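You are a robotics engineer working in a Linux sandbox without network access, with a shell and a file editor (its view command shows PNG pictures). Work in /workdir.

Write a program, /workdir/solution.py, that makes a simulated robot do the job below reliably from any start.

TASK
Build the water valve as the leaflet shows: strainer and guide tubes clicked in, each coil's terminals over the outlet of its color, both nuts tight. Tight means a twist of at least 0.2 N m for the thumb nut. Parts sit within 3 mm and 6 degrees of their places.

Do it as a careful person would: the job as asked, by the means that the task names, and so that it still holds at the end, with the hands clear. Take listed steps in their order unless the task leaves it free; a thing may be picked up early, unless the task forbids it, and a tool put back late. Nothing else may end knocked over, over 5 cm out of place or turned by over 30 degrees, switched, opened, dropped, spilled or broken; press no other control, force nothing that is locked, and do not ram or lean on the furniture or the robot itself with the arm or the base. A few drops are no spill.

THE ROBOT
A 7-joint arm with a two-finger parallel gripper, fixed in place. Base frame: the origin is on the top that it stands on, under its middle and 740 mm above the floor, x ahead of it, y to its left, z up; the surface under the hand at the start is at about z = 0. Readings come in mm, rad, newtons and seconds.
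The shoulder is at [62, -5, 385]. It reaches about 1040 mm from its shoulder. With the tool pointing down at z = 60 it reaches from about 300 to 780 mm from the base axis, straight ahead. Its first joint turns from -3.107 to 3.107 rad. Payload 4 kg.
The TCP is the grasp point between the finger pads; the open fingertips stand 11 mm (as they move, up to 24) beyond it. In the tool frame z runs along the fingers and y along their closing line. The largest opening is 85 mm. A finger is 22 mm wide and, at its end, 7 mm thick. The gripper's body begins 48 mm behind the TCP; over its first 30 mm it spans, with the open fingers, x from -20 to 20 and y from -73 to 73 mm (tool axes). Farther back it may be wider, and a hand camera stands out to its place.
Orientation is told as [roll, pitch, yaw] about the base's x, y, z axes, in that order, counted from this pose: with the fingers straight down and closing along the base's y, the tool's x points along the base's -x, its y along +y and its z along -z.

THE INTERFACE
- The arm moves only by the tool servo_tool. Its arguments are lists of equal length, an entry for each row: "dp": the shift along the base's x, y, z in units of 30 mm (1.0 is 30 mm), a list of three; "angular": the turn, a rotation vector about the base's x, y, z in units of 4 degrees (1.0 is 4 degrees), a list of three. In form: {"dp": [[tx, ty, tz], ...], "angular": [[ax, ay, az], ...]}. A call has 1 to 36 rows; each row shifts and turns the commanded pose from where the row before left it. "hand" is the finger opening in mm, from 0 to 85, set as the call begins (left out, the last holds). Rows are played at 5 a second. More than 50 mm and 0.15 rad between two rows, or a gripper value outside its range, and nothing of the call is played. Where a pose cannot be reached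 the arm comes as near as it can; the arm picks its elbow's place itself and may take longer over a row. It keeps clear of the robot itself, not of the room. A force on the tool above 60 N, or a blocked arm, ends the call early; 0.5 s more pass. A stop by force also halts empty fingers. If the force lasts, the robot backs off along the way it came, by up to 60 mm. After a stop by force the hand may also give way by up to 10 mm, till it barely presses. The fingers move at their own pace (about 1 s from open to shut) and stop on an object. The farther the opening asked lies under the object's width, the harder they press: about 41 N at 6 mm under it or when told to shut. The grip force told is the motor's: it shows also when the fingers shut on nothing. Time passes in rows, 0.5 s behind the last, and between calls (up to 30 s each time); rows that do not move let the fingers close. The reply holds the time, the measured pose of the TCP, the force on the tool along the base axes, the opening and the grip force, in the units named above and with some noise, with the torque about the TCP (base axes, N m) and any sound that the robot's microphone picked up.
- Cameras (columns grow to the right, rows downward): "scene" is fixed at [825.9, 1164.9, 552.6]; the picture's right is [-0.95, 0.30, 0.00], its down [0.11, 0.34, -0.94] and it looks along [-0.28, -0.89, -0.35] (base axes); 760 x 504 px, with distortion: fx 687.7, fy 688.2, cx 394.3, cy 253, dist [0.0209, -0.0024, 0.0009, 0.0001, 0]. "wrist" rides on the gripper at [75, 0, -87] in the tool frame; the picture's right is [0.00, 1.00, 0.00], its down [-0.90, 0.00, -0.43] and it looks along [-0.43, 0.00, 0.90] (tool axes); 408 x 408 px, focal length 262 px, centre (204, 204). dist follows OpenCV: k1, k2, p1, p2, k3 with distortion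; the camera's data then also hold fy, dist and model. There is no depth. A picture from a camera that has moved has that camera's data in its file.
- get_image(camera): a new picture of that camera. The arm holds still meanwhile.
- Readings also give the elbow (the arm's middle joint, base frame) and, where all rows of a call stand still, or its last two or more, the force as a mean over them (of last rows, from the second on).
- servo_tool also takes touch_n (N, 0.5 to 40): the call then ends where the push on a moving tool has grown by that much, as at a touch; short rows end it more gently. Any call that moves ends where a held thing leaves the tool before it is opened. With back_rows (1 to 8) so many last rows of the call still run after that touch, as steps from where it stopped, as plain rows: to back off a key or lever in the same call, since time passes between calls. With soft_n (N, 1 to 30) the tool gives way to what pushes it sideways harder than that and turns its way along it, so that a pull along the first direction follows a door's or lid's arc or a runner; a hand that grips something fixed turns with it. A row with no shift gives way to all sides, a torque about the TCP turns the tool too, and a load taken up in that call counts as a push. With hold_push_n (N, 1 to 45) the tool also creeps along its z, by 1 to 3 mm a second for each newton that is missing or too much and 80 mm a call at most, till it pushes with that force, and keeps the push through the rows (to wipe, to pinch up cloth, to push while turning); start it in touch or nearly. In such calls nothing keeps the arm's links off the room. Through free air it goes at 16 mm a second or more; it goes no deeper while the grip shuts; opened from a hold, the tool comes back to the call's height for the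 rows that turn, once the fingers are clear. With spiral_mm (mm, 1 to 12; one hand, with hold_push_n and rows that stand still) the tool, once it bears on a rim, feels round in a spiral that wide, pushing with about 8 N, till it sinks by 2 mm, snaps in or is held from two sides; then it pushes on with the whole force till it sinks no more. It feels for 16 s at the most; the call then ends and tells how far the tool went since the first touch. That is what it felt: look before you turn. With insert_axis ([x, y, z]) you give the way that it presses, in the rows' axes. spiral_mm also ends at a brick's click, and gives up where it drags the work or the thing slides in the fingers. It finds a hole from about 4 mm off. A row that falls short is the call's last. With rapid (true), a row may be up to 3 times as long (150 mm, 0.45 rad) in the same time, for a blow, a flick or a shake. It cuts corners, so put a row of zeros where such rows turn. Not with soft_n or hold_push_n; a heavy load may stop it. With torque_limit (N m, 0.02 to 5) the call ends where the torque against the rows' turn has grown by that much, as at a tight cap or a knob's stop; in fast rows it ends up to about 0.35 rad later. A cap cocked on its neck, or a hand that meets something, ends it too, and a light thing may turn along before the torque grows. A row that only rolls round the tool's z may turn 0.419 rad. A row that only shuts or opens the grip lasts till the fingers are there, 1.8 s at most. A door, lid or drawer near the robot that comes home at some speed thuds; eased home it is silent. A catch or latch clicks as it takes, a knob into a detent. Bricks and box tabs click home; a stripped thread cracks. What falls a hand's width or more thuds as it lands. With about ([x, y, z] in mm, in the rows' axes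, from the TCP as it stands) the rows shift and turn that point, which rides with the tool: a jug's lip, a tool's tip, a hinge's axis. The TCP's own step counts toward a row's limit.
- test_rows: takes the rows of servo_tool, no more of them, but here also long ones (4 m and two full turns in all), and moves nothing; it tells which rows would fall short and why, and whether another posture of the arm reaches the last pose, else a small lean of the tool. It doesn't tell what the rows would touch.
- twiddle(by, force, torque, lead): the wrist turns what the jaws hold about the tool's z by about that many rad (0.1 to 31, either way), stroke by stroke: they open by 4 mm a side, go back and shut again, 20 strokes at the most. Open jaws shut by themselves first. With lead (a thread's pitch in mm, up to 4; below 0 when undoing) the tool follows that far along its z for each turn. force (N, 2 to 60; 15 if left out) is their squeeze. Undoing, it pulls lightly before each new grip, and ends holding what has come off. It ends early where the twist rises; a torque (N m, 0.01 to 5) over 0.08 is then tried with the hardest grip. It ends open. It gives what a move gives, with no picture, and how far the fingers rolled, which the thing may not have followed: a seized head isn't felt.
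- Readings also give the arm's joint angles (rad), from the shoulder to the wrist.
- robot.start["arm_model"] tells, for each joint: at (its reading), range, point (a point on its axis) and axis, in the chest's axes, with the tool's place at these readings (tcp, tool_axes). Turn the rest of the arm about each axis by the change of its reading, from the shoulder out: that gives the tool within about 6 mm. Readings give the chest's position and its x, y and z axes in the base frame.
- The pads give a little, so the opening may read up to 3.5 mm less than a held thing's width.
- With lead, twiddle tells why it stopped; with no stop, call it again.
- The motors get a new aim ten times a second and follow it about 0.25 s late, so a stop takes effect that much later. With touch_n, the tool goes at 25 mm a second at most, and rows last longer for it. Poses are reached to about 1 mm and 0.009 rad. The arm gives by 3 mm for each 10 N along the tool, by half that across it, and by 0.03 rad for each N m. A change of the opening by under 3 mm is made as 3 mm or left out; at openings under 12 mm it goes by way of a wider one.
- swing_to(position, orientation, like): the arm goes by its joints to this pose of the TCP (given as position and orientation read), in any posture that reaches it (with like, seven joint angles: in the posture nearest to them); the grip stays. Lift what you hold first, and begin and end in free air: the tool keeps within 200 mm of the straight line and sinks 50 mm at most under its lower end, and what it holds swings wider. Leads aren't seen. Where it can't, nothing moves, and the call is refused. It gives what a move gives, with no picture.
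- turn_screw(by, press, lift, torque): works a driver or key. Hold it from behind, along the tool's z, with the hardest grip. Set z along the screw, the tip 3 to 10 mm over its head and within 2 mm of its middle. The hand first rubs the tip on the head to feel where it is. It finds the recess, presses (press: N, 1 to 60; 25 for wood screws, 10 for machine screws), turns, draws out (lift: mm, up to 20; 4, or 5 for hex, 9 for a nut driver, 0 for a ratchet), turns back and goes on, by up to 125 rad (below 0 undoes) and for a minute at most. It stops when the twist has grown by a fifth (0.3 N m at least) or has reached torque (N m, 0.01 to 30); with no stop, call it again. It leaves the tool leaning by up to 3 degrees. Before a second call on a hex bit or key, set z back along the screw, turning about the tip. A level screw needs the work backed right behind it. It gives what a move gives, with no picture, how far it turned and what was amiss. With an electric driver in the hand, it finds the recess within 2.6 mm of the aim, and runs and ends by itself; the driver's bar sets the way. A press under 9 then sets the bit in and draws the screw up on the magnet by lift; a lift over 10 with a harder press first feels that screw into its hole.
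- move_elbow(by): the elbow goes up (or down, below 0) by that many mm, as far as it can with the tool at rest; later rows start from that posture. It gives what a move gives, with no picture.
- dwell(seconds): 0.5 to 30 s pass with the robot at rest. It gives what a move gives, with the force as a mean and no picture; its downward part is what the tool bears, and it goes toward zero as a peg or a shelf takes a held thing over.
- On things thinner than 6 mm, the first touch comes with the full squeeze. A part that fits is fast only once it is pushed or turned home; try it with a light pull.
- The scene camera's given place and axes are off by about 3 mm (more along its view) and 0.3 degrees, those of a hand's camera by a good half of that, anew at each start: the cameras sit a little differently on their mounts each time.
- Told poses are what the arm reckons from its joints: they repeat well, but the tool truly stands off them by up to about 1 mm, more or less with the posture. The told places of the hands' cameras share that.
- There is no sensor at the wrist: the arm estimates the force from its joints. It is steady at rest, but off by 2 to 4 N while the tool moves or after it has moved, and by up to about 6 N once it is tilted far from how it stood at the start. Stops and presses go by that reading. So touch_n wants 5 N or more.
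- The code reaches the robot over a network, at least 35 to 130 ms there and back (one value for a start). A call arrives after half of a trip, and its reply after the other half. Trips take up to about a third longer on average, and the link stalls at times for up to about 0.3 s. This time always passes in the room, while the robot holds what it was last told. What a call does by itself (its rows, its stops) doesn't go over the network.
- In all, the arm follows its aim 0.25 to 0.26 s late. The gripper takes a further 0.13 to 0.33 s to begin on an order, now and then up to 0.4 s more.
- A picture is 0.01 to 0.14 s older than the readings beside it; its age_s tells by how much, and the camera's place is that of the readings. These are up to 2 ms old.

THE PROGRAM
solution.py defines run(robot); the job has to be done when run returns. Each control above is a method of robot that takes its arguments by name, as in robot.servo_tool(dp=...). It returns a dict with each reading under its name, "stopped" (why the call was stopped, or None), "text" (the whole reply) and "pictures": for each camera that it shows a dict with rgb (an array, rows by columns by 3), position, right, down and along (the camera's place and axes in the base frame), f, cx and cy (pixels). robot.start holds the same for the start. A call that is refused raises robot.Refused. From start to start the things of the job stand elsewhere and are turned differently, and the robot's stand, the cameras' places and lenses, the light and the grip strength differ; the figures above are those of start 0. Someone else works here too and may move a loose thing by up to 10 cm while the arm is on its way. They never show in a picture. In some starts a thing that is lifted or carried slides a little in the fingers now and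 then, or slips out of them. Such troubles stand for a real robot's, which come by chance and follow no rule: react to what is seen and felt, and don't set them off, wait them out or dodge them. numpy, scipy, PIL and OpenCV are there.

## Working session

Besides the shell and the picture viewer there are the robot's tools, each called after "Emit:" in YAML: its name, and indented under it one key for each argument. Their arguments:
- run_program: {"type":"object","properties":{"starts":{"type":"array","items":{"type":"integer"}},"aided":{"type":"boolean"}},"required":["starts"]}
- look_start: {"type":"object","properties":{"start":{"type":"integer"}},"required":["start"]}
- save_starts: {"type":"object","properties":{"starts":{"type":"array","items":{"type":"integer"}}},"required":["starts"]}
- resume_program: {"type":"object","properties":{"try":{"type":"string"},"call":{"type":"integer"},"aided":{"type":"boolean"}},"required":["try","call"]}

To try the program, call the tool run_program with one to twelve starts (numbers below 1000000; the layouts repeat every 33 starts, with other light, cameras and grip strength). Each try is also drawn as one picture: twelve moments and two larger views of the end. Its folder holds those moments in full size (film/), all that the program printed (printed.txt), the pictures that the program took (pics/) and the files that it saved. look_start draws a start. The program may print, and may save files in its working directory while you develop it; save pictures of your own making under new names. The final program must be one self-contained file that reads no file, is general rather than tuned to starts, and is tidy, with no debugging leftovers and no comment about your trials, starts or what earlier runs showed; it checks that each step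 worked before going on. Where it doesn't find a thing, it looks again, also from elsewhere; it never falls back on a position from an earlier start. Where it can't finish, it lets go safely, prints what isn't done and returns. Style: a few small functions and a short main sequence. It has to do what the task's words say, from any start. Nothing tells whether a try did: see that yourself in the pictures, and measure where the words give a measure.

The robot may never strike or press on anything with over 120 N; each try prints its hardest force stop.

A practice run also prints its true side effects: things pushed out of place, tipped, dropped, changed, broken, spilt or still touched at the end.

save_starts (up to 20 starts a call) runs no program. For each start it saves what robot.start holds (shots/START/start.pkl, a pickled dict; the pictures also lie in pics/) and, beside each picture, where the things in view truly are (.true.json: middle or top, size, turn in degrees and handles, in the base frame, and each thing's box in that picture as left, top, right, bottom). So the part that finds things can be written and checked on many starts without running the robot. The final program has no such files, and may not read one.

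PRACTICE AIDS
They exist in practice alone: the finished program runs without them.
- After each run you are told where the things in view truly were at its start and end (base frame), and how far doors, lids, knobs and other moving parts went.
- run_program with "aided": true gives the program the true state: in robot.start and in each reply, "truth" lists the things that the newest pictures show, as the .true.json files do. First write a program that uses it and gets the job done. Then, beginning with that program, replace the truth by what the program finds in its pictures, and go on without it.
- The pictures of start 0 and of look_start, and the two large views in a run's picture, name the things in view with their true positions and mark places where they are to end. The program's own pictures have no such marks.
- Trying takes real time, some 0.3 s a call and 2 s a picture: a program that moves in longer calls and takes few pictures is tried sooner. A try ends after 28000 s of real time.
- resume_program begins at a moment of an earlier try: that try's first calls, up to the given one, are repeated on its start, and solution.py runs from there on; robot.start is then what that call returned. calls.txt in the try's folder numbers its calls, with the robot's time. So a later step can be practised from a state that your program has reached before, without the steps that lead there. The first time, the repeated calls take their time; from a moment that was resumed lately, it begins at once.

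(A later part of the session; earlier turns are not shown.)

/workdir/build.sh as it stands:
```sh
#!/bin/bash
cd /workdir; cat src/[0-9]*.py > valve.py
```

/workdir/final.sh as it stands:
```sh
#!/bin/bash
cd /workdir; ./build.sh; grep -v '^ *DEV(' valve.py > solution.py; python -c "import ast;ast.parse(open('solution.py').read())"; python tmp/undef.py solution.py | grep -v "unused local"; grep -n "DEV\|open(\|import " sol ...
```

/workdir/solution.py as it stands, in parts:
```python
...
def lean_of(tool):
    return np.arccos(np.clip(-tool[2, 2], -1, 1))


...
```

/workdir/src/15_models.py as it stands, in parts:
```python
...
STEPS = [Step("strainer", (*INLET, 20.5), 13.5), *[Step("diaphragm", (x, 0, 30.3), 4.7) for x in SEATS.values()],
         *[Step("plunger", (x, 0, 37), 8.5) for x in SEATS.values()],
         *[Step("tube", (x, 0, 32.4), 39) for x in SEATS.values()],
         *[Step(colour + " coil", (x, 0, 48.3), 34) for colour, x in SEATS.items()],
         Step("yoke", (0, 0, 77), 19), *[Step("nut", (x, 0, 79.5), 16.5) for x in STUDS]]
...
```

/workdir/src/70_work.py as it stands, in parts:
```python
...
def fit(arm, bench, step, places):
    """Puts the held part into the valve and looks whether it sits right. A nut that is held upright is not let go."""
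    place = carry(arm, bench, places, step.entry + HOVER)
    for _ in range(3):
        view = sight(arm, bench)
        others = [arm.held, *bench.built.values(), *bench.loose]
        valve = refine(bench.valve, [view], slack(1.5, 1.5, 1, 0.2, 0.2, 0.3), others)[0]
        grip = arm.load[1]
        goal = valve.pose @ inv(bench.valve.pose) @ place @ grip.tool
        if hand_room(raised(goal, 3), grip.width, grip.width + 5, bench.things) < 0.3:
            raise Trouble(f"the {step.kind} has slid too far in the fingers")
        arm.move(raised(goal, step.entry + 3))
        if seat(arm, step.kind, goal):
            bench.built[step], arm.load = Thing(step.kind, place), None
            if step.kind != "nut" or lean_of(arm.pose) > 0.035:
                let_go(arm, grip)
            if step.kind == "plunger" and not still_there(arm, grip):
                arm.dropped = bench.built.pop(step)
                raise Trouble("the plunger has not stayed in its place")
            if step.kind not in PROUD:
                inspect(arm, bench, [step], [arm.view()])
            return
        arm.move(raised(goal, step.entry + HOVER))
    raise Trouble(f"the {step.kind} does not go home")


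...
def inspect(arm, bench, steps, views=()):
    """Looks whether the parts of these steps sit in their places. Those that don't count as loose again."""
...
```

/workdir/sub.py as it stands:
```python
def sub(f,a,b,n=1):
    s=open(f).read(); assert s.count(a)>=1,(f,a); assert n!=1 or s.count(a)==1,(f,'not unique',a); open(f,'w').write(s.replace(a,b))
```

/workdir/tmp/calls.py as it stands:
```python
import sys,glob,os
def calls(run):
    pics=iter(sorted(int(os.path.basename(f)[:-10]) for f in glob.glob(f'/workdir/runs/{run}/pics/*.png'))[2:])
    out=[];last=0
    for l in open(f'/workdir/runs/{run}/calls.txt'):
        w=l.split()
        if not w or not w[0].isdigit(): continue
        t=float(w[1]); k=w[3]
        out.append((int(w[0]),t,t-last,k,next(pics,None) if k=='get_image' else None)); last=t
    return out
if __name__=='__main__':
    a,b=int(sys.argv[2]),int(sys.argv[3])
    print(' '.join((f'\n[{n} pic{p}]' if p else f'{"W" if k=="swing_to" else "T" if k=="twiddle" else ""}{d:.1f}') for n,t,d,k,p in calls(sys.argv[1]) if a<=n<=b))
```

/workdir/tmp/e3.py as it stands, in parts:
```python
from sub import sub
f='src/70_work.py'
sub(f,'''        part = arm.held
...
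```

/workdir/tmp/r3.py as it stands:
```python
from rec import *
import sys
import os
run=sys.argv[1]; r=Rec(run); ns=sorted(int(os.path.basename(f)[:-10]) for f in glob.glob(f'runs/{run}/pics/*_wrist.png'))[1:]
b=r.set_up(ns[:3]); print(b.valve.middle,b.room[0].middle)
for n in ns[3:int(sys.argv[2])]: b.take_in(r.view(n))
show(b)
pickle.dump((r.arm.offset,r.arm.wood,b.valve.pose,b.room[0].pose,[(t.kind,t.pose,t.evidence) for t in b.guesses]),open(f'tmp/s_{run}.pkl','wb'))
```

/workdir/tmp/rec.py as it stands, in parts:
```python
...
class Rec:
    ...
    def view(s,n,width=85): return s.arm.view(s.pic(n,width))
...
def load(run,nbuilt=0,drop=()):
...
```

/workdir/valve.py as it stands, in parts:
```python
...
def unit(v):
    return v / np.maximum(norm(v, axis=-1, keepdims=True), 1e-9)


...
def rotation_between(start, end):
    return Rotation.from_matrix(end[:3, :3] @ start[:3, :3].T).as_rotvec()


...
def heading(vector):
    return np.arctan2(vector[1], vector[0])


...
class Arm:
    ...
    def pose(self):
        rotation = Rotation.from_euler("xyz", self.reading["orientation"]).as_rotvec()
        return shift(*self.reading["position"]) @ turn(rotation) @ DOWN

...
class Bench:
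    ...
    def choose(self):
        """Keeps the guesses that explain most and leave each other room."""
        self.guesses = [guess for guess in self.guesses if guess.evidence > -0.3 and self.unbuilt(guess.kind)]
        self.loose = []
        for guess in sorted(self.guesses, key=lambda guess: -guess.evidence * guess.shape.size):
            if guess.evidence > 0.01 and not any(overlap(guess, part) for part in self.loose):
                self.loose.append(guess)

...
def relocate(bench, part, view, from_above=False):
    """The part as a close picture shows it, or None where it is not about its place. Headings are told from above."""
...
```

```bash
cd /workdir && export PYTHONPATH=$PYTHONPATH:tmp; ./build.sh; timeout 500 python tmp/r3.py 044_start1085 4 > /dev/null 2>tmp/err; tail -2 tmp/err; cat > tmp/r14.py <<'E'
from rec import *
r,b=load('044_start1085',13); b.guesses=[]; b.choose()
print('valve yaw',np.degrees(heading(b.valve.pose[:3,0])).round(1))
for n,w in ((297,39),(316,39),(337,39),(341,47),(346,29),(351,38),(355,38)):
    v=r.view(n,w); out=[]
    for s in STEPS[10:13]:
        p=b.built[s]; f=relocate(b,p,v)
        ang=np.degrees(np.arccos(unit(v.eye-p.middle)[2]))
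        out.append('-' if not f else '%s yaw %.1f tilt %.1f score %.2f slant %.0f'%(s.kind[:2],np.degrees(rotation_between(p.pose,f.pose)[2]),np.degrees(f.tilt),f.score,ang))
    print(n,' | '.join(out))
E
timeout 300 python tmp/r14.py
```

```text
valve yaw -134.9
297 bl yaw 0.1 tilt 0.0 score 0.57 slant 25 | - | -
316 bl yaw 1.2 tilt 0.0 score 0.62 slant 33 | gr yaw 0.3 tilt 0.0 score 0.51 slant 20 | -
337 bl yaw 1.9 tilt 0.0 score 0.57 slant 65 | gr yaw 4.2 tilt 0.0 score 0.52 slant 60 | br yaw -3.0 tilt 0.0 score 0.50 slant 52
341 - | - | -
346 - | - | -
351 - | - | -
355 - | - | -
```

```bash
cd /workdir && python - <<'E'
from sub import sub
sub('src/70_work.py','''                inspect(arm, bench, [step], [arm.view()])
''','''                slanted = "coil" in step.kind and lean_of(arm.pose) > 0.2  # its heading is told only from above
                inspect(arm, bench, [step], [] if slanted else [arm.view()])
''')
E
./final.sh | tail -2; cp solution.py old/final_045.py; rm -rf old/src_045; cp -r src old/src_045; diff old/final_044.py solution.py
```

```text
 1891 12052 95610 solution.py
0
335c335
< TIGHT = 0.35  # N m
---
> TIGHT = 0.25  # N m, with a margin on what the task asks
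1651c1651,1652
<                 inspect(arm, bench, [step], [arm.view()])
---
>                 slanted = "coil" in step.kind and lean_of(arm.pose) > 0.2  # its heading is told only from above
>                 inspect(arm, bench, [step], [] if slanted else [arm.view()])
1717c1718
<     """Turns a nut with a leaning hand, to and fro along the arc. True once two strokes running have met the twist.
---
>     """Turns a nut with a leaning hand, to and fro along the arc. True once two strokes have met the twist.
1727c1728
<                            torque_limit=3 * TIGHT if to_go > 0 else TIGHT)
---
>                            torque_limit=4 * TIGHT if to_go > 0 else TIGHT)
1729c1730
<         stalls = stalls + 1 if stopped and to_go <= 0 else 0
---
>         stalls += bool(stopped and to_go <= 0)
1742c1743
<         risen = "twist" in (arm.call("twiddle", by=31, force=force, torque=TIGHT, lead=LEAD) or "")
---
>         risen = "twist" in (arm.call("twiddle", by=31, force=force, torque=1.4 * TIGHT, lead=LEAD) or "")
1746c1747
<     arm.call("twiddle", by=0.6, force=60, torque=1.4 * TIGHT, lead=LEAD)
---
>     arm.call("twiddle", by=0.6, force=60, torque=2 * TIGHT, lead=LEAD)
```

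Emit:
run_program:
  starts: [1094,1095,1096,1097,1099,1111,1113,1118,1121,1124,1131,1148]

```text
start 1094: the program ran to its end; ended at 2021 s after 695 calls; force stops 0; side effects: none; picture: runs/046_start1094/film.png
truly, at the start (base frame, mm): diaphragm middle [738.0, 3.0, 8.0], turned -42.0 degrees; valve plunger middle [468.0, 280.0, 17.0], turned -92.0 degrees; blue coil middle [352.0, 60.0, 14.0], turned 133.0 degrees; diaphragm middle [758.0, 200.0, 8.0], turned -73.0 degrees; valve plunger middle [501.0, 66.0, 17.0], turned 2.0 degrees; green coil middle [300.0, -180.0, 14.0], turned 96.0 degrees; diaphragm middle [695.0, 84.0, 8.0], turned -61.0 degrees; valve plunger middle [768.0, 88.0, 17.0], turned -99.0 degrees; brown coil middle [562.0, -24.0, 14.0], turned -176.0 degrees; coil yoke middle [116.0, -259.0, 7.0], turned 12.0 degrees; guide tube middle [597.0, 219.0, 12.0], turned 143.0 degrees; guide tube middle [502.0, 216.0, 12.0], turned -152.0 degrees; guide tube middle [422.0, 160.0, 12.0], turned -165.0 degrees; thumb nut middle [374.0, -168.0, 9.0], turned -161.0 degrees; thumb nut middle [317.0, -393.0, 9.0], turned 9.0 degrees; inlet strainer middle [497.0, -115.0, 14.0], turned 40.0 degrees
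truly, at the end (base frame, mm): blue coil middle [415.0, 3.0, 62.0], turned -135.0 degrees; green coil middle [383.0, -30.0, 62.0], turned -135.0 degrees; brown coil middle [351.0, -61.0, 62.0], turned -137.0 degrees; coil yoke middle [386.0, -32.0, 83.0], turned 45.0 degrees; guide tube middle [353.0, -64.0, 58.0], turned 73.0 degrees; guide tube middle [385.0, -32.0, 58.0], turned 90.0 degrees; guide tube middle [418.0, 1.0, 58.0], turned -133.0 degrees; thumb nut middle [445.0, 28.0, 88.0], turned -176.0 degrees; thumb nut middle [326.0, -91.0, 88.0], turned 36.0 degrees; inlet strainer middle [422.0, -69.0, 37.0], turned 40.0 degrees; leaflet middle [586.0, -232.0, 133.0], turned -135.0 degrees; plunger holder middle [605.0, 131.0, 8.0], turned -135.0 degrees
the diaphragm slipped out of the fingers
the diaphragm slipped out of the fingers
the fingers did not close on the diaphragm
the diaphragm is not where it was seen
the green coil does not sit right
the brown coil slipped out of the fingers
the brown coil slipped out of the fingers
the brown coil does not sit right
the brown coil does not sit right
the valve is built

start 1095: the program ran to its end; ended at 1567 s after 535 calls; force stops 0; side effects: none; picture: runs/046_start1095/film.png
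truly, at the start (base frame, mm): diaphragm middle [621.0, -446.0, 8.0], turned -85.0 degrees; valve plunger middle [347.0, -339.0, 20.0], turned 22.0 degrees; blue coil middle [-61.0, -256.0, 14.0], turned -57.0 degrees; diaphragm middle [498.0, -160.0, 8.0], turned -81.0 degrees; valve plunger middle [320.0, -350.0, 20.0], turned 104.0 degrees; green coil middle [240.0, -179.0, 14.0], turned -58.0 degrees; diaphragm middle [732.0, -358.0, 8.0], turned 80.0 degrees; valve plunger middle [769.0, -270.0, 17.0], turned -130.0 degrees; brown coil middle [-116.0, -457.0, 14.0], turned -42.0 degrees; coil yoke middle [83.0, -250.0, 7.0], turned -178.0 degrees; guide tube middle [303.0, -113.0, 12.0], turned -51.0 degrees; guide tube middle [476.0, -260.0, 12.0], turned 59.0 degrees; guide tube middle [477.0, -399.0, 12.0], turned 102.0 degrees; thumb nut middle [-75.0, -371.0, 9.0], turned -137.0 degrees; thumb nut middle [369.0, -454.0, 9.0], turned 94.0 degrees; inlet strainer middle [718.0, -219.0, 14.0], turned -179.0 degrees
truly, at the end (base frame, mm): blue coil middle [346.0, -292.0, 62.0], turned 178.0 degrees; green coil middle [300.0, -291.0, 62.0], turned 180.0 degrees; brown coil middle [255.0, -292.0, 62.0], turned 162.0 degrees; coil yoke middle [301.0, -295.0, 83.0], turned 180.0 degrees; guide tube middle [346.0, -295.0, 58.0], turned -86.0 degrees; guide tube middle [300.0, -295.0, 58.0], turned 71.0 degrees; guide tube middle [254.0, -295.0, 58.0], turned 26.0 degrees; thumb nut middle [216.0, -295.0, 88.0], turned -99.0 degrees; thumb nut middle [384.0, -295.0, 88.0], turned 76.0 degrees; inlet strainer middle [300.0, -347.0, 37.0], turned 156.0 degrees; leaflet middle [267.0, -586.0, 133.0], turned 179.0 degrees; plunger holder middle [570.0, -335.0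, 8.0], turned 180.0 degrees
the diaphragm slipped out of the fingers
the plunger is not where it was seen
the plunger is not where it was seen
the plunger is not where it was seen
the green coil slipped out of the fingers
the fingers did not close on the green coil
the green coil slipped out of the fingers
the brown coil slipped out of the fingers
the yoke slipped out of the fingers
the valve is built

start 1096: the program ran to its end; ended at 1154 s after 413 calls; force stops 0; side effects: none; picture: runs/046_start1096/film.png
truly, at the start (base frame, mm): diaphragm middle [577.0, -57.0, 8.0], turned 65.0 degrees; valve plunger middle [551.0, 196.0, 17.0], turned 41.0 degrees; blue coil middle [286.0, 17.0, 14.0], turned -37.0 degrees; diaphragm middle [301.0, 82.0, 8.0], turned 173.0 degrees; valve plunger middle [520.0, -34.0, 17.0], turned 59.0 degrees; green coil middle [151.0, -421.0, 14.0], turned 92.0 degrees; diaphragm middle [471.0, -153.0, 8.0], turned 19.0 degrees; valve plunger middle [612.0, 64.0, 17.0], turned 144.0 degrees; brown coil middle [391.0, -200.0, 14.0], turned 141.0 degrees; coil yoke middle [179.0, -219.0, 7.0], turned 72.0 degrees; guide tube middle [672.0, 208.0, 12.0], turned -119.0 degrees; guide tube middle [674.0, 85.0, 12.0], turned -119.0 degrees; guide tube middle [743.0, 139.0, 12.0], turned 96.0 degrees; thumb nut middle [316.0, -240.0, 9.0], turned -170.0 degrees; thumb nut middle [253.0, -302.0, 9.0], turned 106.0 degrees; inlet strainer middle [340.0, 33.0, 12.0], turned -137.0 degrees
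truly, at the end (base frame, mm): blue coil middle [380.0, -32.0, 62.0], turned -137.0 degrees; green coil middle [348.0, -65.0, 62.0], turned -135.0 degrees; brown coil middle [315.0, -97.0, 62.0], turned -134.0 degrees; coil yoke middle [350.0, -66.0, 83.0], turned 45.0 degrees; guide tube middle [350.0, -67.0, 58.0], turned -59.0 degrees; guide tube middle [383.0, -34.0, 58.0], turned 121.0 degrees; guide tube middle [318.0, -100.0, 58.0], turned 76.0 degrees; thumb nut middle [409.0, -8.0, 88.0], turned -176.0 degrees; thumb nut middle [291.0, -126.0, 88.0], turned 148.0 degrees; inlet strainer middle [387.0, -104.0, 37.0], turned 96.0 degrees; leaflet middle [551.0, -279.0, 133.0], turned -137.0 degrees; plunger holder middle [569.0, 96.0, 8.0], turned -135.0 degrees
the strainer slipped out of the fingers
the fingers did not close on the brown coil
the valve is built

start 1097: the program ran to its end; ended at 1002 s after 346 calls; force stops 0; side effects: none; picture: runs/046_start1097/film.png
truly, at the start (base frame, mm): diaphragm middle [337.0, 210.0, 8.0], turned 37.0 degrees; valve plunger middle [443.0, 76.0, 20.0], turned 3.0 degrees; blue coil middle [381.0, -223.0, 14.0], turned -49.0 degrees; diaphragm middle [808.0, 202.0, 8.0], turned -43.0 degrees; valve plunger middle [636.0, 274.0, 17.0], turned 72.0 degrees; green coil middle [492.0, -121.0, 14.0], turned -75.0 degrees; diaphragm middle [410.0, 140.0, 8.0], turned 152.0 degrees; valve plunger middle [723.0, 151.0, 17.0], turned -128.0 degrees; brown coil middle [240.0, -178.0, 14.0], turned -115.0 degrees; coil yoke middle [270.0, -380.0, 7.0], turned -82.0 degrees; guide tube middle [614.0, 15.0, 12.0], turned -156.0 degrees; guide tube middle [805.0, 299.0, 12.0], turned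 -126.0 degrees; guide tube middle [546.0, 344.0, 12.0], turned -130.0 degrees; thumb nut middle [551.0, -58.0, 9.0], turned 99.0 degrees; thumb nut middle [398.0, -137.0, 9.0], turned -145.0 degrees; inlet strainer middle [551.0, 46.0, 17.0], turned 117.0 degrees
truly, at the end (base frame, mm): blue coil middle [486.0, 74.0, 62.0], turned -136.0 degrees; green coil middle [454.0, 42.0, 62.0], turned -135.0 degrees; brown coil middle [421.0, 9.0, 62.0], turned -135.0 degrees; coil yoke middle [456.0, 39.0, 83.0], turned 45.0 degrees; guide tube middle [489.0, 71.0, 58.0], turned -121.0 degrees; guide tube middle [424.0, 6.0, 58.0], turned -143.0 degrees; guide tube middle [456.0, 39.0, 58.0], turned 98.0 degrees; thumb nut middle [515.0, 98.0, 88.0], turned 88.0 degrees; thumb nut middle [397.0, -21.0, 88.0], turned 167.0 degrees; inlet strainer middle [493.0, 2.0, 37.0], turned 118.0 degrees; leaflet middle [650.0, -172.0, 133.0], turned -135.0 degrees; plunger holder middle [675.0, 202.0, 8.0], turned -135.0 degrees
the valve is built

start 1099: the program ran to its end; ended at 1118 s after 384 calls; force stops 0; side effects: none; picture: runs/046_start1099/film.png
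truly, at the start (base frame, mm): diaphragm middle [586.0, 69.0, 8.0], turned 135.0 degrees; valve plunger middle [753.0, 200.0, 17.0], turned 62.0 degrees; blue coil middle [121.0, -165.0, 14.0], turned -136.0 degrees; diaphragm middle [516.0, 382.0, 8.0], turned -44.0 degrees; valve plunger middle [672.0, 109.0, 17.0], turned -158.0 degrees; green coil middle [103.0, -313.0, 14.0], turned 28.0 degrees; diaphragm middle [561.0, 349.0, 8.0], turned 167.0 degrees; valve plunger middle [496.0, -41.0, 17.0], turned 40.0 degrees; brown coil middle [446.0, -90.0, 14.0], turned 141.0 degrees; coil yoke middle [255.0, -147.0, 7.0], turned -148.0 degrees; guide tube middle [518.0, 16.0, 12.0], turned 146.0 degrees; guide tube middle [789.0, 61.0, 12.0], turned -78.0 degrees; guide tube middle [718.0, 288.0, 12.0], turned -76.0 degrees; thumb nut middle [183.0, -334.0, 9.0], turned -89.0 degrees; thumb nut middle [260.0, -309.0, 9.0], turned -153.0 degrees; inlet strainer middle [372.0, 152.0, 14.0], turned -62.0 degrees
truly, at the end (base frame, mm): blue coil middle [415.0, 73.0, 62.0], turned -135.0 degrees; green coil middle [383.0, 41.0, 62.0], turned -138.0 degrees; brown coil middle [351.0, 9.0, 62.0], turned -136.0 degrees; coil yoke middle [386.0, 40.0, 83.0], turned -135.0 degrees; guide tube middle [418.0, 71.0, 58.0], turned -104.0 degrees; guide tube middle [385.0, 39.0, 58.0], turned 160.0 degrees; guide tube middle [353.0, 6.0, 58.0], turned -48.0 degrees; thumb nut middle [326.0, -21.0, 88.0], turned 26.0 degrees; thumb nut middle [445.0, 98.0, 88.0], turned -87.0 degrees; inlet strainer middle [422.0, 2.0, 37.0], turned -109.0 degrees; leaflet middle [595.0, -138.0, 133.0], turned -134.0 degrees; plunger holder middle [605.0, 202.0, 8.0], turned -135.0 degrees
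the valve is built

start 1111: the program ran to its end; ended at 1165 s after 399 calls; force stops 0; side effects: none; picture: runs/046_start1111/film.png
truly, at the start (base frame, mm): diaphragm middle [820.0, 247.0, 8.0], turned -112.0 degrees; valve plunger middle [477.0, 451.0, 17.0], turned -162.0 degrees; blue coil middle [187.0, -63.0, 14.0], turned 86.0 degrees; diaphragm middle [751.0, 178.0, 8.0], turned -35.0 degrees; valve plunger middle [763.0, 110.0, 17.0], turned -20.0 degrees; green coil middle [366.0, -93.0, 14.0], turned -91.0 degrees; diaphragm middle [610.0, 429.0, 8.0], turned -172.0 degrees; valve plunger middle [828.0, 173.0, 17.0], turned 101.0 degrees; brown coil middle [495.0, -61.0, 14.0], turned 174.0 degrees; coil yoke middle [346.0, -19.0, 7.0], turned -131.0 degrees; guide tube middle [680.0, 82.0, 12.0], turned 132.0 degrees; guide tube middle [624.0, 32.0, 12.0], turned -151.0 degrees; guide tube middle [652.0, 307.0, 12.0], turned 23.0 degrees; thumb nut middle [469.0, -155.0, 9.0], turned -75.0 degrees; thumb nut middle [272.0, -199.0, 9.0], turned -63.0 degrees; inlet strainer middle [451.0, 184.0, 14.0], turned 74.0 degrees
truly, at the end (base frame, mm): blue coil middle [557.0, 145.0, 62.0], turned -135.0 degrees; green coil middle [524.0, 112.0, 62.0], turned -136.0 degrees; brown coil middle [491.0, 79.0, 62.0], turned -135.0 degrees; coil yoke middle [527.0, 110.0, 83.0], turned -135.0 degrees; guide tube middle [527.0, 110.0, 58.0], turned 104.0 degrees; guide tube middle [559.0, 142.0, 58.0], turned 150.0 degrees; guide tube middle [494.0, 77.0, 58.0], turned 104.0 degrees; thumb nut middle [586.0, 169.0, 88.0], turned -66.0 degrees; thumb nut middle [467.0, 50.0, 88.0], turned 17.0 degrees; inlet strainer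 middle [564.0, 73.0, 37.0], turned 39.0 degrees; leaflet middle [736.0, -90.0, 133.0], turned -136.0 degrees; plunger holder middle [746.0, 273.0, 8.0], turned -135.0 degrees
the valve is built

start 1113: the program ran to its end; ended at 1210 s after 435 calls; force stops 0; side effects: none; picture: runs/046_start1113/film.png
truly, at the start (base frame, mm): diaphragm middle [347.0, -139.0, 8.0], turned 65.0 degrees; valve plunger middle [167.0, -65.0, 17.0], turned 83.0 degrees; blue coil middle [732.0, -142.0, 14.0], turned 2.0 degrees; diaphragm middle [296.0, 277.0, 8.0], turned 15.0 degrees; valve plunger middle [397.0, 199.0, 17.0], turned -86.0 degrees; green coil middle [622.0, -328.0, 14.0], turned 61.0 degrees; diaphragm middle [202.0, 287.0, 8.0], turned -148.0 degrees; valve plunger middle [364.0, -103.0, 17.0], turned 110.0 degrees; brown coil middle [644.0, -79.0, 14.0], turned -125.0 degrees; coil yoke middle [628.0, -203.0, 7.0], turned -38.0 degrees; guide tube middle [153.0, 249.0, 12.0], turned -108.0 degrees; guide tube middle [373.0, 271.0, 12.0], turned -19.0 degrees; guide tube middle [499.0, 79.0, 12.0], turned 162.0 degrees; thumb nut middle [729.0, -217.0, 9.0], turned 148.0 degrees; thumb nut middle [824.0, -161.0, 9.0], turned 60.0 degrees; inlet strainer middle [553.0, -6.0, 14.0], turned 7.0 degrees
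truly, at the end (base frame, mm): blue coil middle [421.0, -9.0, 62.0], turned -47.0 degrees; green coil middle [453.0, -41.0, 62.0], turned -45.0 degrees; brown coil middle [486.0, -74.0, 62.0], turned -45.0 degrees; coil yoke middle [456.0, -39.0, 83.0], turned -45.0 degrees; guide tube middle [489.0, -72.0, 58.0], turned 68.0 degrees; guide tube middle [456.0, -39.0, 58.0], turned 62.0 degrees; guide tube middle [424.0, -6.0, 58.0], turned 146.0 degrees; thumb nut middle [397.0, 20.0, 88.0], turned 137.0 degrees; thumb nut middle [515.0, -98.0, 88.0], turned 37.0 degrees; inlet strainer middle [493.0, -2.0, 37.0], turned 0.0 degrees; leaflet middle [653.0, 166.0, 133.0], turned -43.0 degrees; plunger holder middle [293.0, 180.0, 8.0], turned -45.0 degrees
the tube slipped out of the fingers
the tube slipped out of the fingers
the valve is built

start 1118: the program ran to its end; ended at 1288 s after 433 calls; force stops 0; side effects: none; picture: runs/046_start1118/film.png
truly, at the start (base frame, mm): diaphragm middle [485.0, -116.0, 8.0], turned -160.0 degrees; valve plunger middle [512.0, 60.0, 20.0], turned -45.0 degrees; blue coil middle [403.0, -119.0, 14.0], turned -17.0 degrees; diaphragm middle [513.0, 235.0, 8.0], turned -2.0 degrees; valve plunger middle [781.0, 267.0, 17.0], turned -63.0 degrees; green coil middle [384.0, -285.0, 14.0], turned -30.0 degrees; diaphragm middle [775.0, 40.0, 8.0], turned -75.0 degrees; valve plunger middle [801.0, 306.0, 17.0], turned 77.0 degrees; brown coil middle [67.0, -189.0, 14.0], turned -155.0 degrees; coil yoke middle [300.0, -198.0, 7.0], turned 9.0 degrees; guide tube middle [380.0, 62.0, 12.0], turned -69.0 degrees; guide tube middle [568.0, -37.0, 12.0], turned 135.0 degrees; guide tube middle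 [404.0, 212.0, 12.0], turned -163.0 degrees; thumb nut middle [233.0, -337.0, 9.0], turned -124.0 degrees; thumb nut middle [347.0, -334.0, 9.0], turned -159.0 degrees; inlet strainer middle [570.0, 307.0, 14.0], turned 54.0 degrees
truly, at the end (base frame, mm): blue coil middle [486.0, 74.0, 62.0], turned -135.0 degrees; green coil middle [453.0, 41.0, 62.0], turned -135.0 degrees; brown coil middle [421.0, 9.0, 62.0], turned -138.0 degrees; coil yoke middle [456.0, 39.0, 83.0], turned 45.0 degrees; guide tube middle [456.0, 39.0, 58.0], turned -30.0 degrees; guide tube middle [489.0, 72.0, 58.0], turned 49.0 degrees; guide tube middle [424.0, 7.0, 58.0], turned 118.0 degrees; thumb nut middle [397.0, -20.0, 88.0], turned -25.0 degrees; thumb nut middle [515.0, 98.0, 88.0], turned -45.0 degrees; inlet strainer middle [493.0, 2.0, 37.0], turned -6.0 degrees; leaflet middle [635.0, -183.0, 133.0], turned -133.0 degrees; plunger holder middle [675.0, 202.0, 8.0], turned -135.0 degrees
the tube slipped out of the fingers
the yoke slipped out of the fingers
the valve is built

start 1121: the program ran to its end; ended at 1196 s after 414 calls; force stops 0; side effects: none; picture: runs/046_start1121/film.png
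truly, at the start (base frame, mm): diaphragm middle [176.0, 335.0, 8.0], turned -159.0 degrees; valve plunger middle [16.0, 578.0, 17.0], turned -84.0 degrees; blue coil middle [331.0, 203.0, 14.0], turned 164.0 degrees; diaphragm middle [241.0, 760.0, 8.0], turned 96.0 degrees; valve plunger middle [294.0, 347.0, 20.0], turned -109.0 degrees; diaphragm middle [158.0, 519.0, 8.0], turned -44.0 degrees; valve plunger middle [403.0, 388.0, 17.0], turned -175.0 degrees; brown coil middle [513.0, 41.0, 14.0], turned 76.0 degrees; coil yoke middle [384.0, -99.0, 7.0], turned 26.0 degrees; guide tube middle [396.0, 634.0, 12.0], turned 29.0 degrees; guide tube middle [219.0, 426.0, 12.0], turned 21.0 degrees; guide tube middle [473.0, 708.0, 12.0], turned 127.0 degrees; thumb nut middle [353.0, 121.0, 9.0], turned -88.0 degrees; thumb nut middle [380.0, 287.0, 9.0], turned 45.0 degrees; inlet strainer middle [100.0, 587.0, 14.0], turned -16.0 degrees; leaflet middle [527.0, 338.0, 133.0], turned -88.0 degrees
truly, at the end (base frame, mm): blue coil middle [241.0, 346.0, 62.0], turned -91.0 degrees; green coil middle [241.0, 300.0, 62.0], turned -90.0 degrees; brown coil middle [242.0, 254.0, 62.0], turned -90.0 degrees; coil yoke middle [245.0, 301.0, 83.0], turned 90.0 degrees; guide tube middle [245.0, 300.0, 58.0], turned 46.0 degrees; guide tube middle [245.0, 346.0, 58.0], turned 120.0 degrees; guide tube middle [245.0, 254.0, 58.0], turned 123.0 degrees; thumb nut middle [245.0, 216.0, 88.0], turned -65.0 degrees; thumb nut middle [245.0, 384.0, 88.0], turned 39.0 degrees; inlet strainer middle [297.0, 300.0, 37.0], turned -9.0 degrees; leaflet middle [527.0, 338.0, 133.0], turned -88.0 degrees; plunger holder middle [285.0, 570.0, 8.0], turned -90.0 degrees
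the valve is built

start 1124: the program ran to its end; ended at 1215 s after 416 calls; force stops 0; side effects: none; picture: runs/046_start1124/film.png
truly, at the start (base frame, mm): diaphragm middle [162.0, 618.0, 8.0], turned -167.0 degrees; valve plunger middle [260.0, 656.0, 17.0], turned -35.0 degrees; blue coil middle [498.0, -5.0, 14.0], turned 32.0 degrees; diaphragm middle [132.0, 363.0, 8.0], turned 64.0 degrees; valve plunger middle [352.0, 755.0, 17.0], turned -112.0 degrees; green coil middle [177.0, 107.0, 14.0], turned -106.0 degrees; diaphragm middle [375.0, 495.0, 8.0], turned 167.0 degrees; valve plunger middle [476.0, 575.0, 17.0], turned 148.0 degrees; brown coil middle [403.0, 239.0, 14.0], turned 125.0 degrees; coil yoke middle [317.0, 36.0, 7.0], turned -88.0 degrees; guide tube middle [409.0, 400.0, 12.0], turned -30.0 degrees; guide tube middle [106.0, 543.0, 12.0], turned 36.0 degrees; guide tube middle [293.0, 815.0, 12.0], turned 124.0 degrees; thumb nut middle [368.0, 24.0, 9.0], turned -6.0 degrees; thumb nut middle [206.0, -49.0, 9.0], turned 79.0 degrees; inlet strainer middle [420.0, 479.0, 14.0], turned -171.0 degrees
truly, at the end (base frame, mm): blue coil middle [291.0, 396.0, 62.0], turned -90.0 degrees; green coil middle [292.0, 350.0, 62.0], turned -90.0 degrees; brown coil middle [292.0, 304.0, 62.0], turned -90.0 degrees; coil yoke middle [295.0, 350.0, 83.0], turned -90.0 degrees; guide tube middle [295.0, 396.0, 58.0], turned 151.0 degrees; guide tube middle [295.0, 350.0, 58.0], turned 59.0 degrees; guide tube middle [295.0, 304.0, 58.0], turned 44.0 degrees; thumb nut middle [295.0, 434.0, 88.0], turned 102.0 degrees; thumb nut middle [295.0, 266.0, 88.0], turned 59.0 degrees; inlet strainer middle [347.0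, 350.0, 37.0], turned -175.0 degrees; leaflet middle [574.0, 319.0, 133.0], turned -94.0 degrees; plunger holder middle [335.0, 620.0, 8.0], turned -90.0 degrees
the tube slipped out of the fingers
the valve is built

start 1131: the program ran to its end; ended at 1300 s after 502 calls; force stops 0; side effects: none; picture: runs/046_start1131/film.png
truly, at the start (base frame, mm): diaphragm middle [809.0, 127.0, 8.0], turned 152.0 degrees; valve plunger middle [382.0, 176.0, 17.0], turned -54.0 degrees; blue coil middle [329.0, -130.0, 14.0], turned 128.0 degrees; diaphragm middle [553.0, 353.0, 8.0], turned 93.0 degrees; valve plunger middle [290.0, -24.0, 20.0], turned -113.0 degrees; green coil middle [267.0, -185.0, 14.0], turned -3.0 degrees; diaphragm middle [336.0, 356.0, 8.0], turned 14.0 degrees; valve plunger middle [683.0, 77.0, 17.0], turned 178.0 degrees; brown coil middle [216.0, 140.0, 14.0], turned -118.0 degrees; coil yoke middle [55.0, -254.0, 7.0], turned 177.0 degrees; guide tube middle [640.0, 328.0, 12.0], turned 30.0 degrees; guide tube middle [449.0, 224.0, 12.0], turned -71.0 degrees; guide tube middle [658.0, 196.0, 12.0], turned 179.0 degrees; thumb nut middle [430.0, -64.0, 9.0], turned 57.0 degrees; thumb nut middle [150.0, -99.0, 9.0], turned -152.0 degrees; inlet strainer middle [505.0, 323.0, 14.0], turned 124.0 degrees
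truly, at the end (base frame, mm): blue coil middle [344.0, 74.0, 62.0], turned -136.0 degrees; green coil middle [312.0, 41.0, 62.0], turned -135.0 degrees; brown coil middle [280.0, 8.0, 62.0], turned -135.0 degrees; coil yoke middle [315.0, 39.0, 83.0], turned 45.0 degrees; guide tube middle [282.0, 6.0, 58.0], turned -29.0 degrees; guide tube middle [347.0, 72.0, 58.0], turned -178.0 degrees; guide tube middle [315.0, 39.0, 58.0], turned 152.0 degrees; thumb nut middle [374.0, 98.0, 88.0], turned 29.0 degrees; thumb nut middle [255.0, -20.0, 88.0], turned -133.0 degrees; inlet strainer middle [351.0, 2.0, 37.0], turned 95.0 degrees; leaflet middle [518.0, -174.0, 133.0], turned -135.0 degrees; plunger holder middle [534.0, 202.0, 8.0], turned -135.0 degrees
there is no clear way for the hand
there is no clear way for the hand
the valve is built

start 1148: the program ran to its end; ended at 1215 s after 489 calls; force stops 0; side effects: none; picture: runs/046_start1148/film.png
truly, at the start (base frame, mm): diaphragm middle [482.0, 61.0, 8.0], turned 60.0 degrees; valve plunger middle [622.0, 114.0, 17.0], turned 106.0 degrees; blue coil middle [308.0, 247.0, 14.0], turned -35.0 degrees; diaphragm middle [289.0, 351.0, 8.0], turned 44.0 degrees; valve plunger middle [413.0, 67.0, 20.0], turned 128.0 degrees; green coil middle [257.0, -253.0, 14.0], turned -139.0 degrees; diaphragm middle [680.0, 179.0, 8.0], turned -169.0 degrees; valve plunger middle [479.0, 310.0, 17.0], turned -148.0 degrees; brown coil middle [222.0, -41.0, 14.0], turned 124.0 degrees; coil yoke middle [114.0, -267.0, 7.0], turned -59.0 degrees; guide tube middle [684.0, 375.0, 12.0], turned 79.0 degrees; guide tube middle [757.0, 40.0, 12.0], turned 92.0 degrees; guide tube middle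 [376.0, 215.0, 12.0], turned 67.0 degrees; thumb nut middle [310.0, -153.0, 9.0], turned -59.0 degrees; thumb nut middle [211.0, 79.0, 9.0], turned -166.0 degrees; inlet strainer middle [452.0, 172.0, 14.0], turned -13.0 degrees
truly, at the end (base frame, mm): blue coil middle [380.0, 110.0, 62.0], turned -135.0 degrees; green coil middle [347.0, 76.0, 62.0], turned -135.0 degrees; brown coil middle [315.0, 44.0, 62.0], turned -133.0 degrees; coil yoke middle [350.0, 74.0, 84.0], turned 45.0 degrees; guide tube middle [317.0, 42.0, 58.0], turned 17.0 degrees; guide tube middle [350.0, 74.0, 58.0], turned 122.0 degrees; guide tube middle [383.0, 107.0, 58.0], turned 33.0 degrees; thumb nut middle [291.0, 15.0, 88.0], turned -39.0 degrees; thumb nut middle [409.0, 134.0, 88.0], turned -172.0 degrees; inlet strainer middle [387.0, 38.0, 37.0], turned -36.0 degrees; leaflet middle [512.0, -159.0, 133.0], turned -135.0 degrees; plunger holder middle [569.0, 237.0, 8.0], turned -135.0 degrees
the valve is built
```

```bash
cd /workdir; export PYTHONPATH=$PYTHONPATH:tmp; python tmp/calls.py 046_start1095 425 535 | cut -c1-70 | tr '\n' ' '; ls runs/046_start1095/pics | wc -l
```

```text
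4.7  [426 pic467] 1.2 2.4 1.2 1.2  [431 pic472] W8.1 1.3  [434 pic475] 3.8 W2.4 0.8  [438 pic479] 1.0 2.1 2.0 2.9 W4.6 1.1  [445 pic486] W20.2 1.2  [448 pic490] 4.2 W3.7 0.8  [452 pic494] 2.9 2.0 1.9 3.7  [457 pic499] 1.2 2.4 1.1 1.0  [462 pic504] W8.4 1.3  [465 pic507] W9.3 0.8  [468 pic510] 4.7 W2.8 1.1  [472 pic514] 1.3 2.0 1.9 1.9 1.2  [478 pic521] W4.9 1.2  [481 pic524] 4.6 W2.1 0.8  [485 pic528] 2.3 2.0 1.9 4.8  [490 pic533] 1.5 1.5 1.2 1.1  [495 pic538] W5.6 1.4  [498 pic541] 3.6 W2.3 1.1  [502 pic545] 0.8 2.1 2.0 3.4  [507 pic551] 1.1 1.5 T66.4 T60.5 T52.8 T6.1 0.7 1.0  [516 pic562] W5.5 1.3  [519 pic565] 0.9 2.1 1.8 4.7  [524 pic570] 1.3 1.4 T65.0 T59.8 T54.4 T6.1 0.7 1.0  [533 pic581] 1.2 1.2 238
```

```bash
cd /workdir && cmp solution.py old/final_045.py && ls src && wc -l src/*.py && cat runs/046_start1095/printed.txt | head -80 && ls runs/046_start1095/pics | head -300 | tr '\n' ' '
```

```text
10_geometry.py
15_models.py
20_vision.py
30_arm.py
40_find.py
50_grips.py
60_survey.py
70_work.py
80_main.py
  224 src/10_geometry.py
  112 src/15_models.py
  204 src/20_vision.py
  301 src/30_arm.py
  267 src/40_find.py
  237 src/50_grips.py
  155 src/60_survey.py
  374 src/70_work.py
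   23 src/80_main.py
 1897 total
the diaphragm slipped out of the fingers
the plunger is not where it was seen
the plunger is not where it was seen
the plunger is not where it was seen
the green coil slipped out of the fingers
the fingers did not close on the green coil
the green coil slipped out of the fingers
the brown coil slipped out of the fingers
the yoke slipped out of the fingers
the valve is built
000_scene.json 000_scene.png 000_wrist.json 000_wrist.png 004_wrist.json 004_wrist.png 008_wrist.json 008_wrist.png 012_wrist.json 012_wrist.png 013_wrist.json 013_wrist.png 018_wrist.json 018_wrist.png 022_wrist.json 022_wrist.png 026_wrist.json 026_wrist.png 030_wrist.json 030_wrist.png 033_wrist.json 033_wrist.png 040_wrist.json 040_wrist.png 044_wrist.json 044_wrist.png 047_wrist.json 047_wrist.png 051_wrist.json 051_wrist.png 054_wrist.json 054_wrist.png 058_wrist.json 058_wrist.png 061_wrist.json 061_wrist.png 066_wrist.json 066_wrist.png 072_wrist.json 072_wrist.png 085_wrist.json 085_wrist.png 091_wrist.json 091_wrist.png 096_wrist.json 096_wrist.png 101_wrist.json 101_wrist.png 107_wrist.json 107_wrist.png 112_wrist.json 112_wrist.png 116_wrist.json 116_wrist.png 122_wrist.json 122_wrist.png 126_wrist.json 126_wrist.png 130_wrist.json 130_wrist.png 134_wrist.json 134_wrist.png 138_wrist.json 138_wrist.png 144_wrist.json 144_wrist.png 149_wrist.json 149_wrist.png 153_wrist.json 153_wrist.png 154_wrist.json 154_wrist.png 159_wrist.json 159_wrist.png 164_wrist.json 164_wrist.png 174_wrist.json 174_wrist.png 177_wrist.json 177_wrist.png 181_wrist.json 181_wrist.png 187_wrist.json 187_wrist.png 196_wrist.json 196_wrist.png 201_wrist.json 201_wrist.png 202_wrist.json 202_wrist.png 206_wrist.json 206_wrist.png 209_wrist.json 209_wrist.png 212_wrist.json 212_wrist.png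 217_wrist.json 217_wrist.png 218_wrist.json 218_wrist.png 222_wrist.json 222_wrist.png 225_wrist.json 225_wrist.png 228_wrist.json 228_wrist.png 232_wrist.json 232_wrist.png 235_wrist.json 235_wrist.png 238_wrist.json 238_wrist.png 241_wrist.json 241_wrist.png 246_wrist.json 246_wrist.png 251_wrist.json 251_wrist.png 260_wrist.json 260_wrist.png 264_wrist.json 264_wrist.png 270_wrist.json 270_wrist.png 278_wrist.json 278_wrist.png 283_wrist.json 283_wrist.png 291_wrist.json 291_wrist.png 296_wrist.json 296_wrist.png 308_wrist.json 308_wrist.png 314_wrist.json 314_wrist.png 326_wrist.json 326_wrist.png 335_wrist.json 335_wrist.png 343_wrist.json 343_wrist.png 348_wrist.json 348_wrist.png 357_wrist.json 357_wrist.png 361_wrist.json 361_wrist.png 368_wrist.json 368_wrist.png 374_wrist.json 374_wrist.png 378_wrist.json 378_wrist.png 382_wrist.json 382_wrist.png 388_wrist.json 388_wrist.png 391_wrist.json 391_wrist.png 395_wrist.json 395_wrist.png 400_wrist.json 400_wrist.png 410_wrist.json 410_wrist.png 411_wrist.json 411_wrist.png 415_wrist.json 415_wrist.png 420_wrist.json 420_wrist.png 426_wrist.json 426_wrist.png 429_wrist.json 429_wrist.png 433_wrist.json 433_wrist.png 437_wrist.json 437_wrist.png 441_wrist.json 441_wrist.png 445_wrist.json 445_wrist.png 450_wrist.json 450_wrist.png 457_wrist.json 457_wrist.png 461_wrist.json 461_wrist.png 467_wrist.json 467_wrist.png 472_wrist.json 472_wrist.png 475_wrist.json 475_wrist.png 479_wrist.json 479_wrist.png 486_wrist.json 486_wrist.png 490_wrist.json 490_wrist.png 494_wrist.json 494_wrist.png 499_wrist.json 499_wrist.png 504_wrist.json 504_wrist.png 507_wrist.json 507_wrist.png 510_wrist.json 510_wrist.png 514_wrist.json 514_wrist.png 521_wrist.json 521_wrist.png 524_wrist.json 524_wrist.png 528_wrist.json 528_wrist.png 533_wrist.json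 533_wrist.png 538_wrist.json 538_wrist.png 541_wrist.json 541_wrist.png 545_wrist.json 545_wrist.png 551_wrist.json 551_wrist.png 562_wrist.json 562_wrist.png 565_wrist.json 565_wrist.png 570_wrist.json 570_wrist.png 581_wrist.json 581_wrist.png 
```

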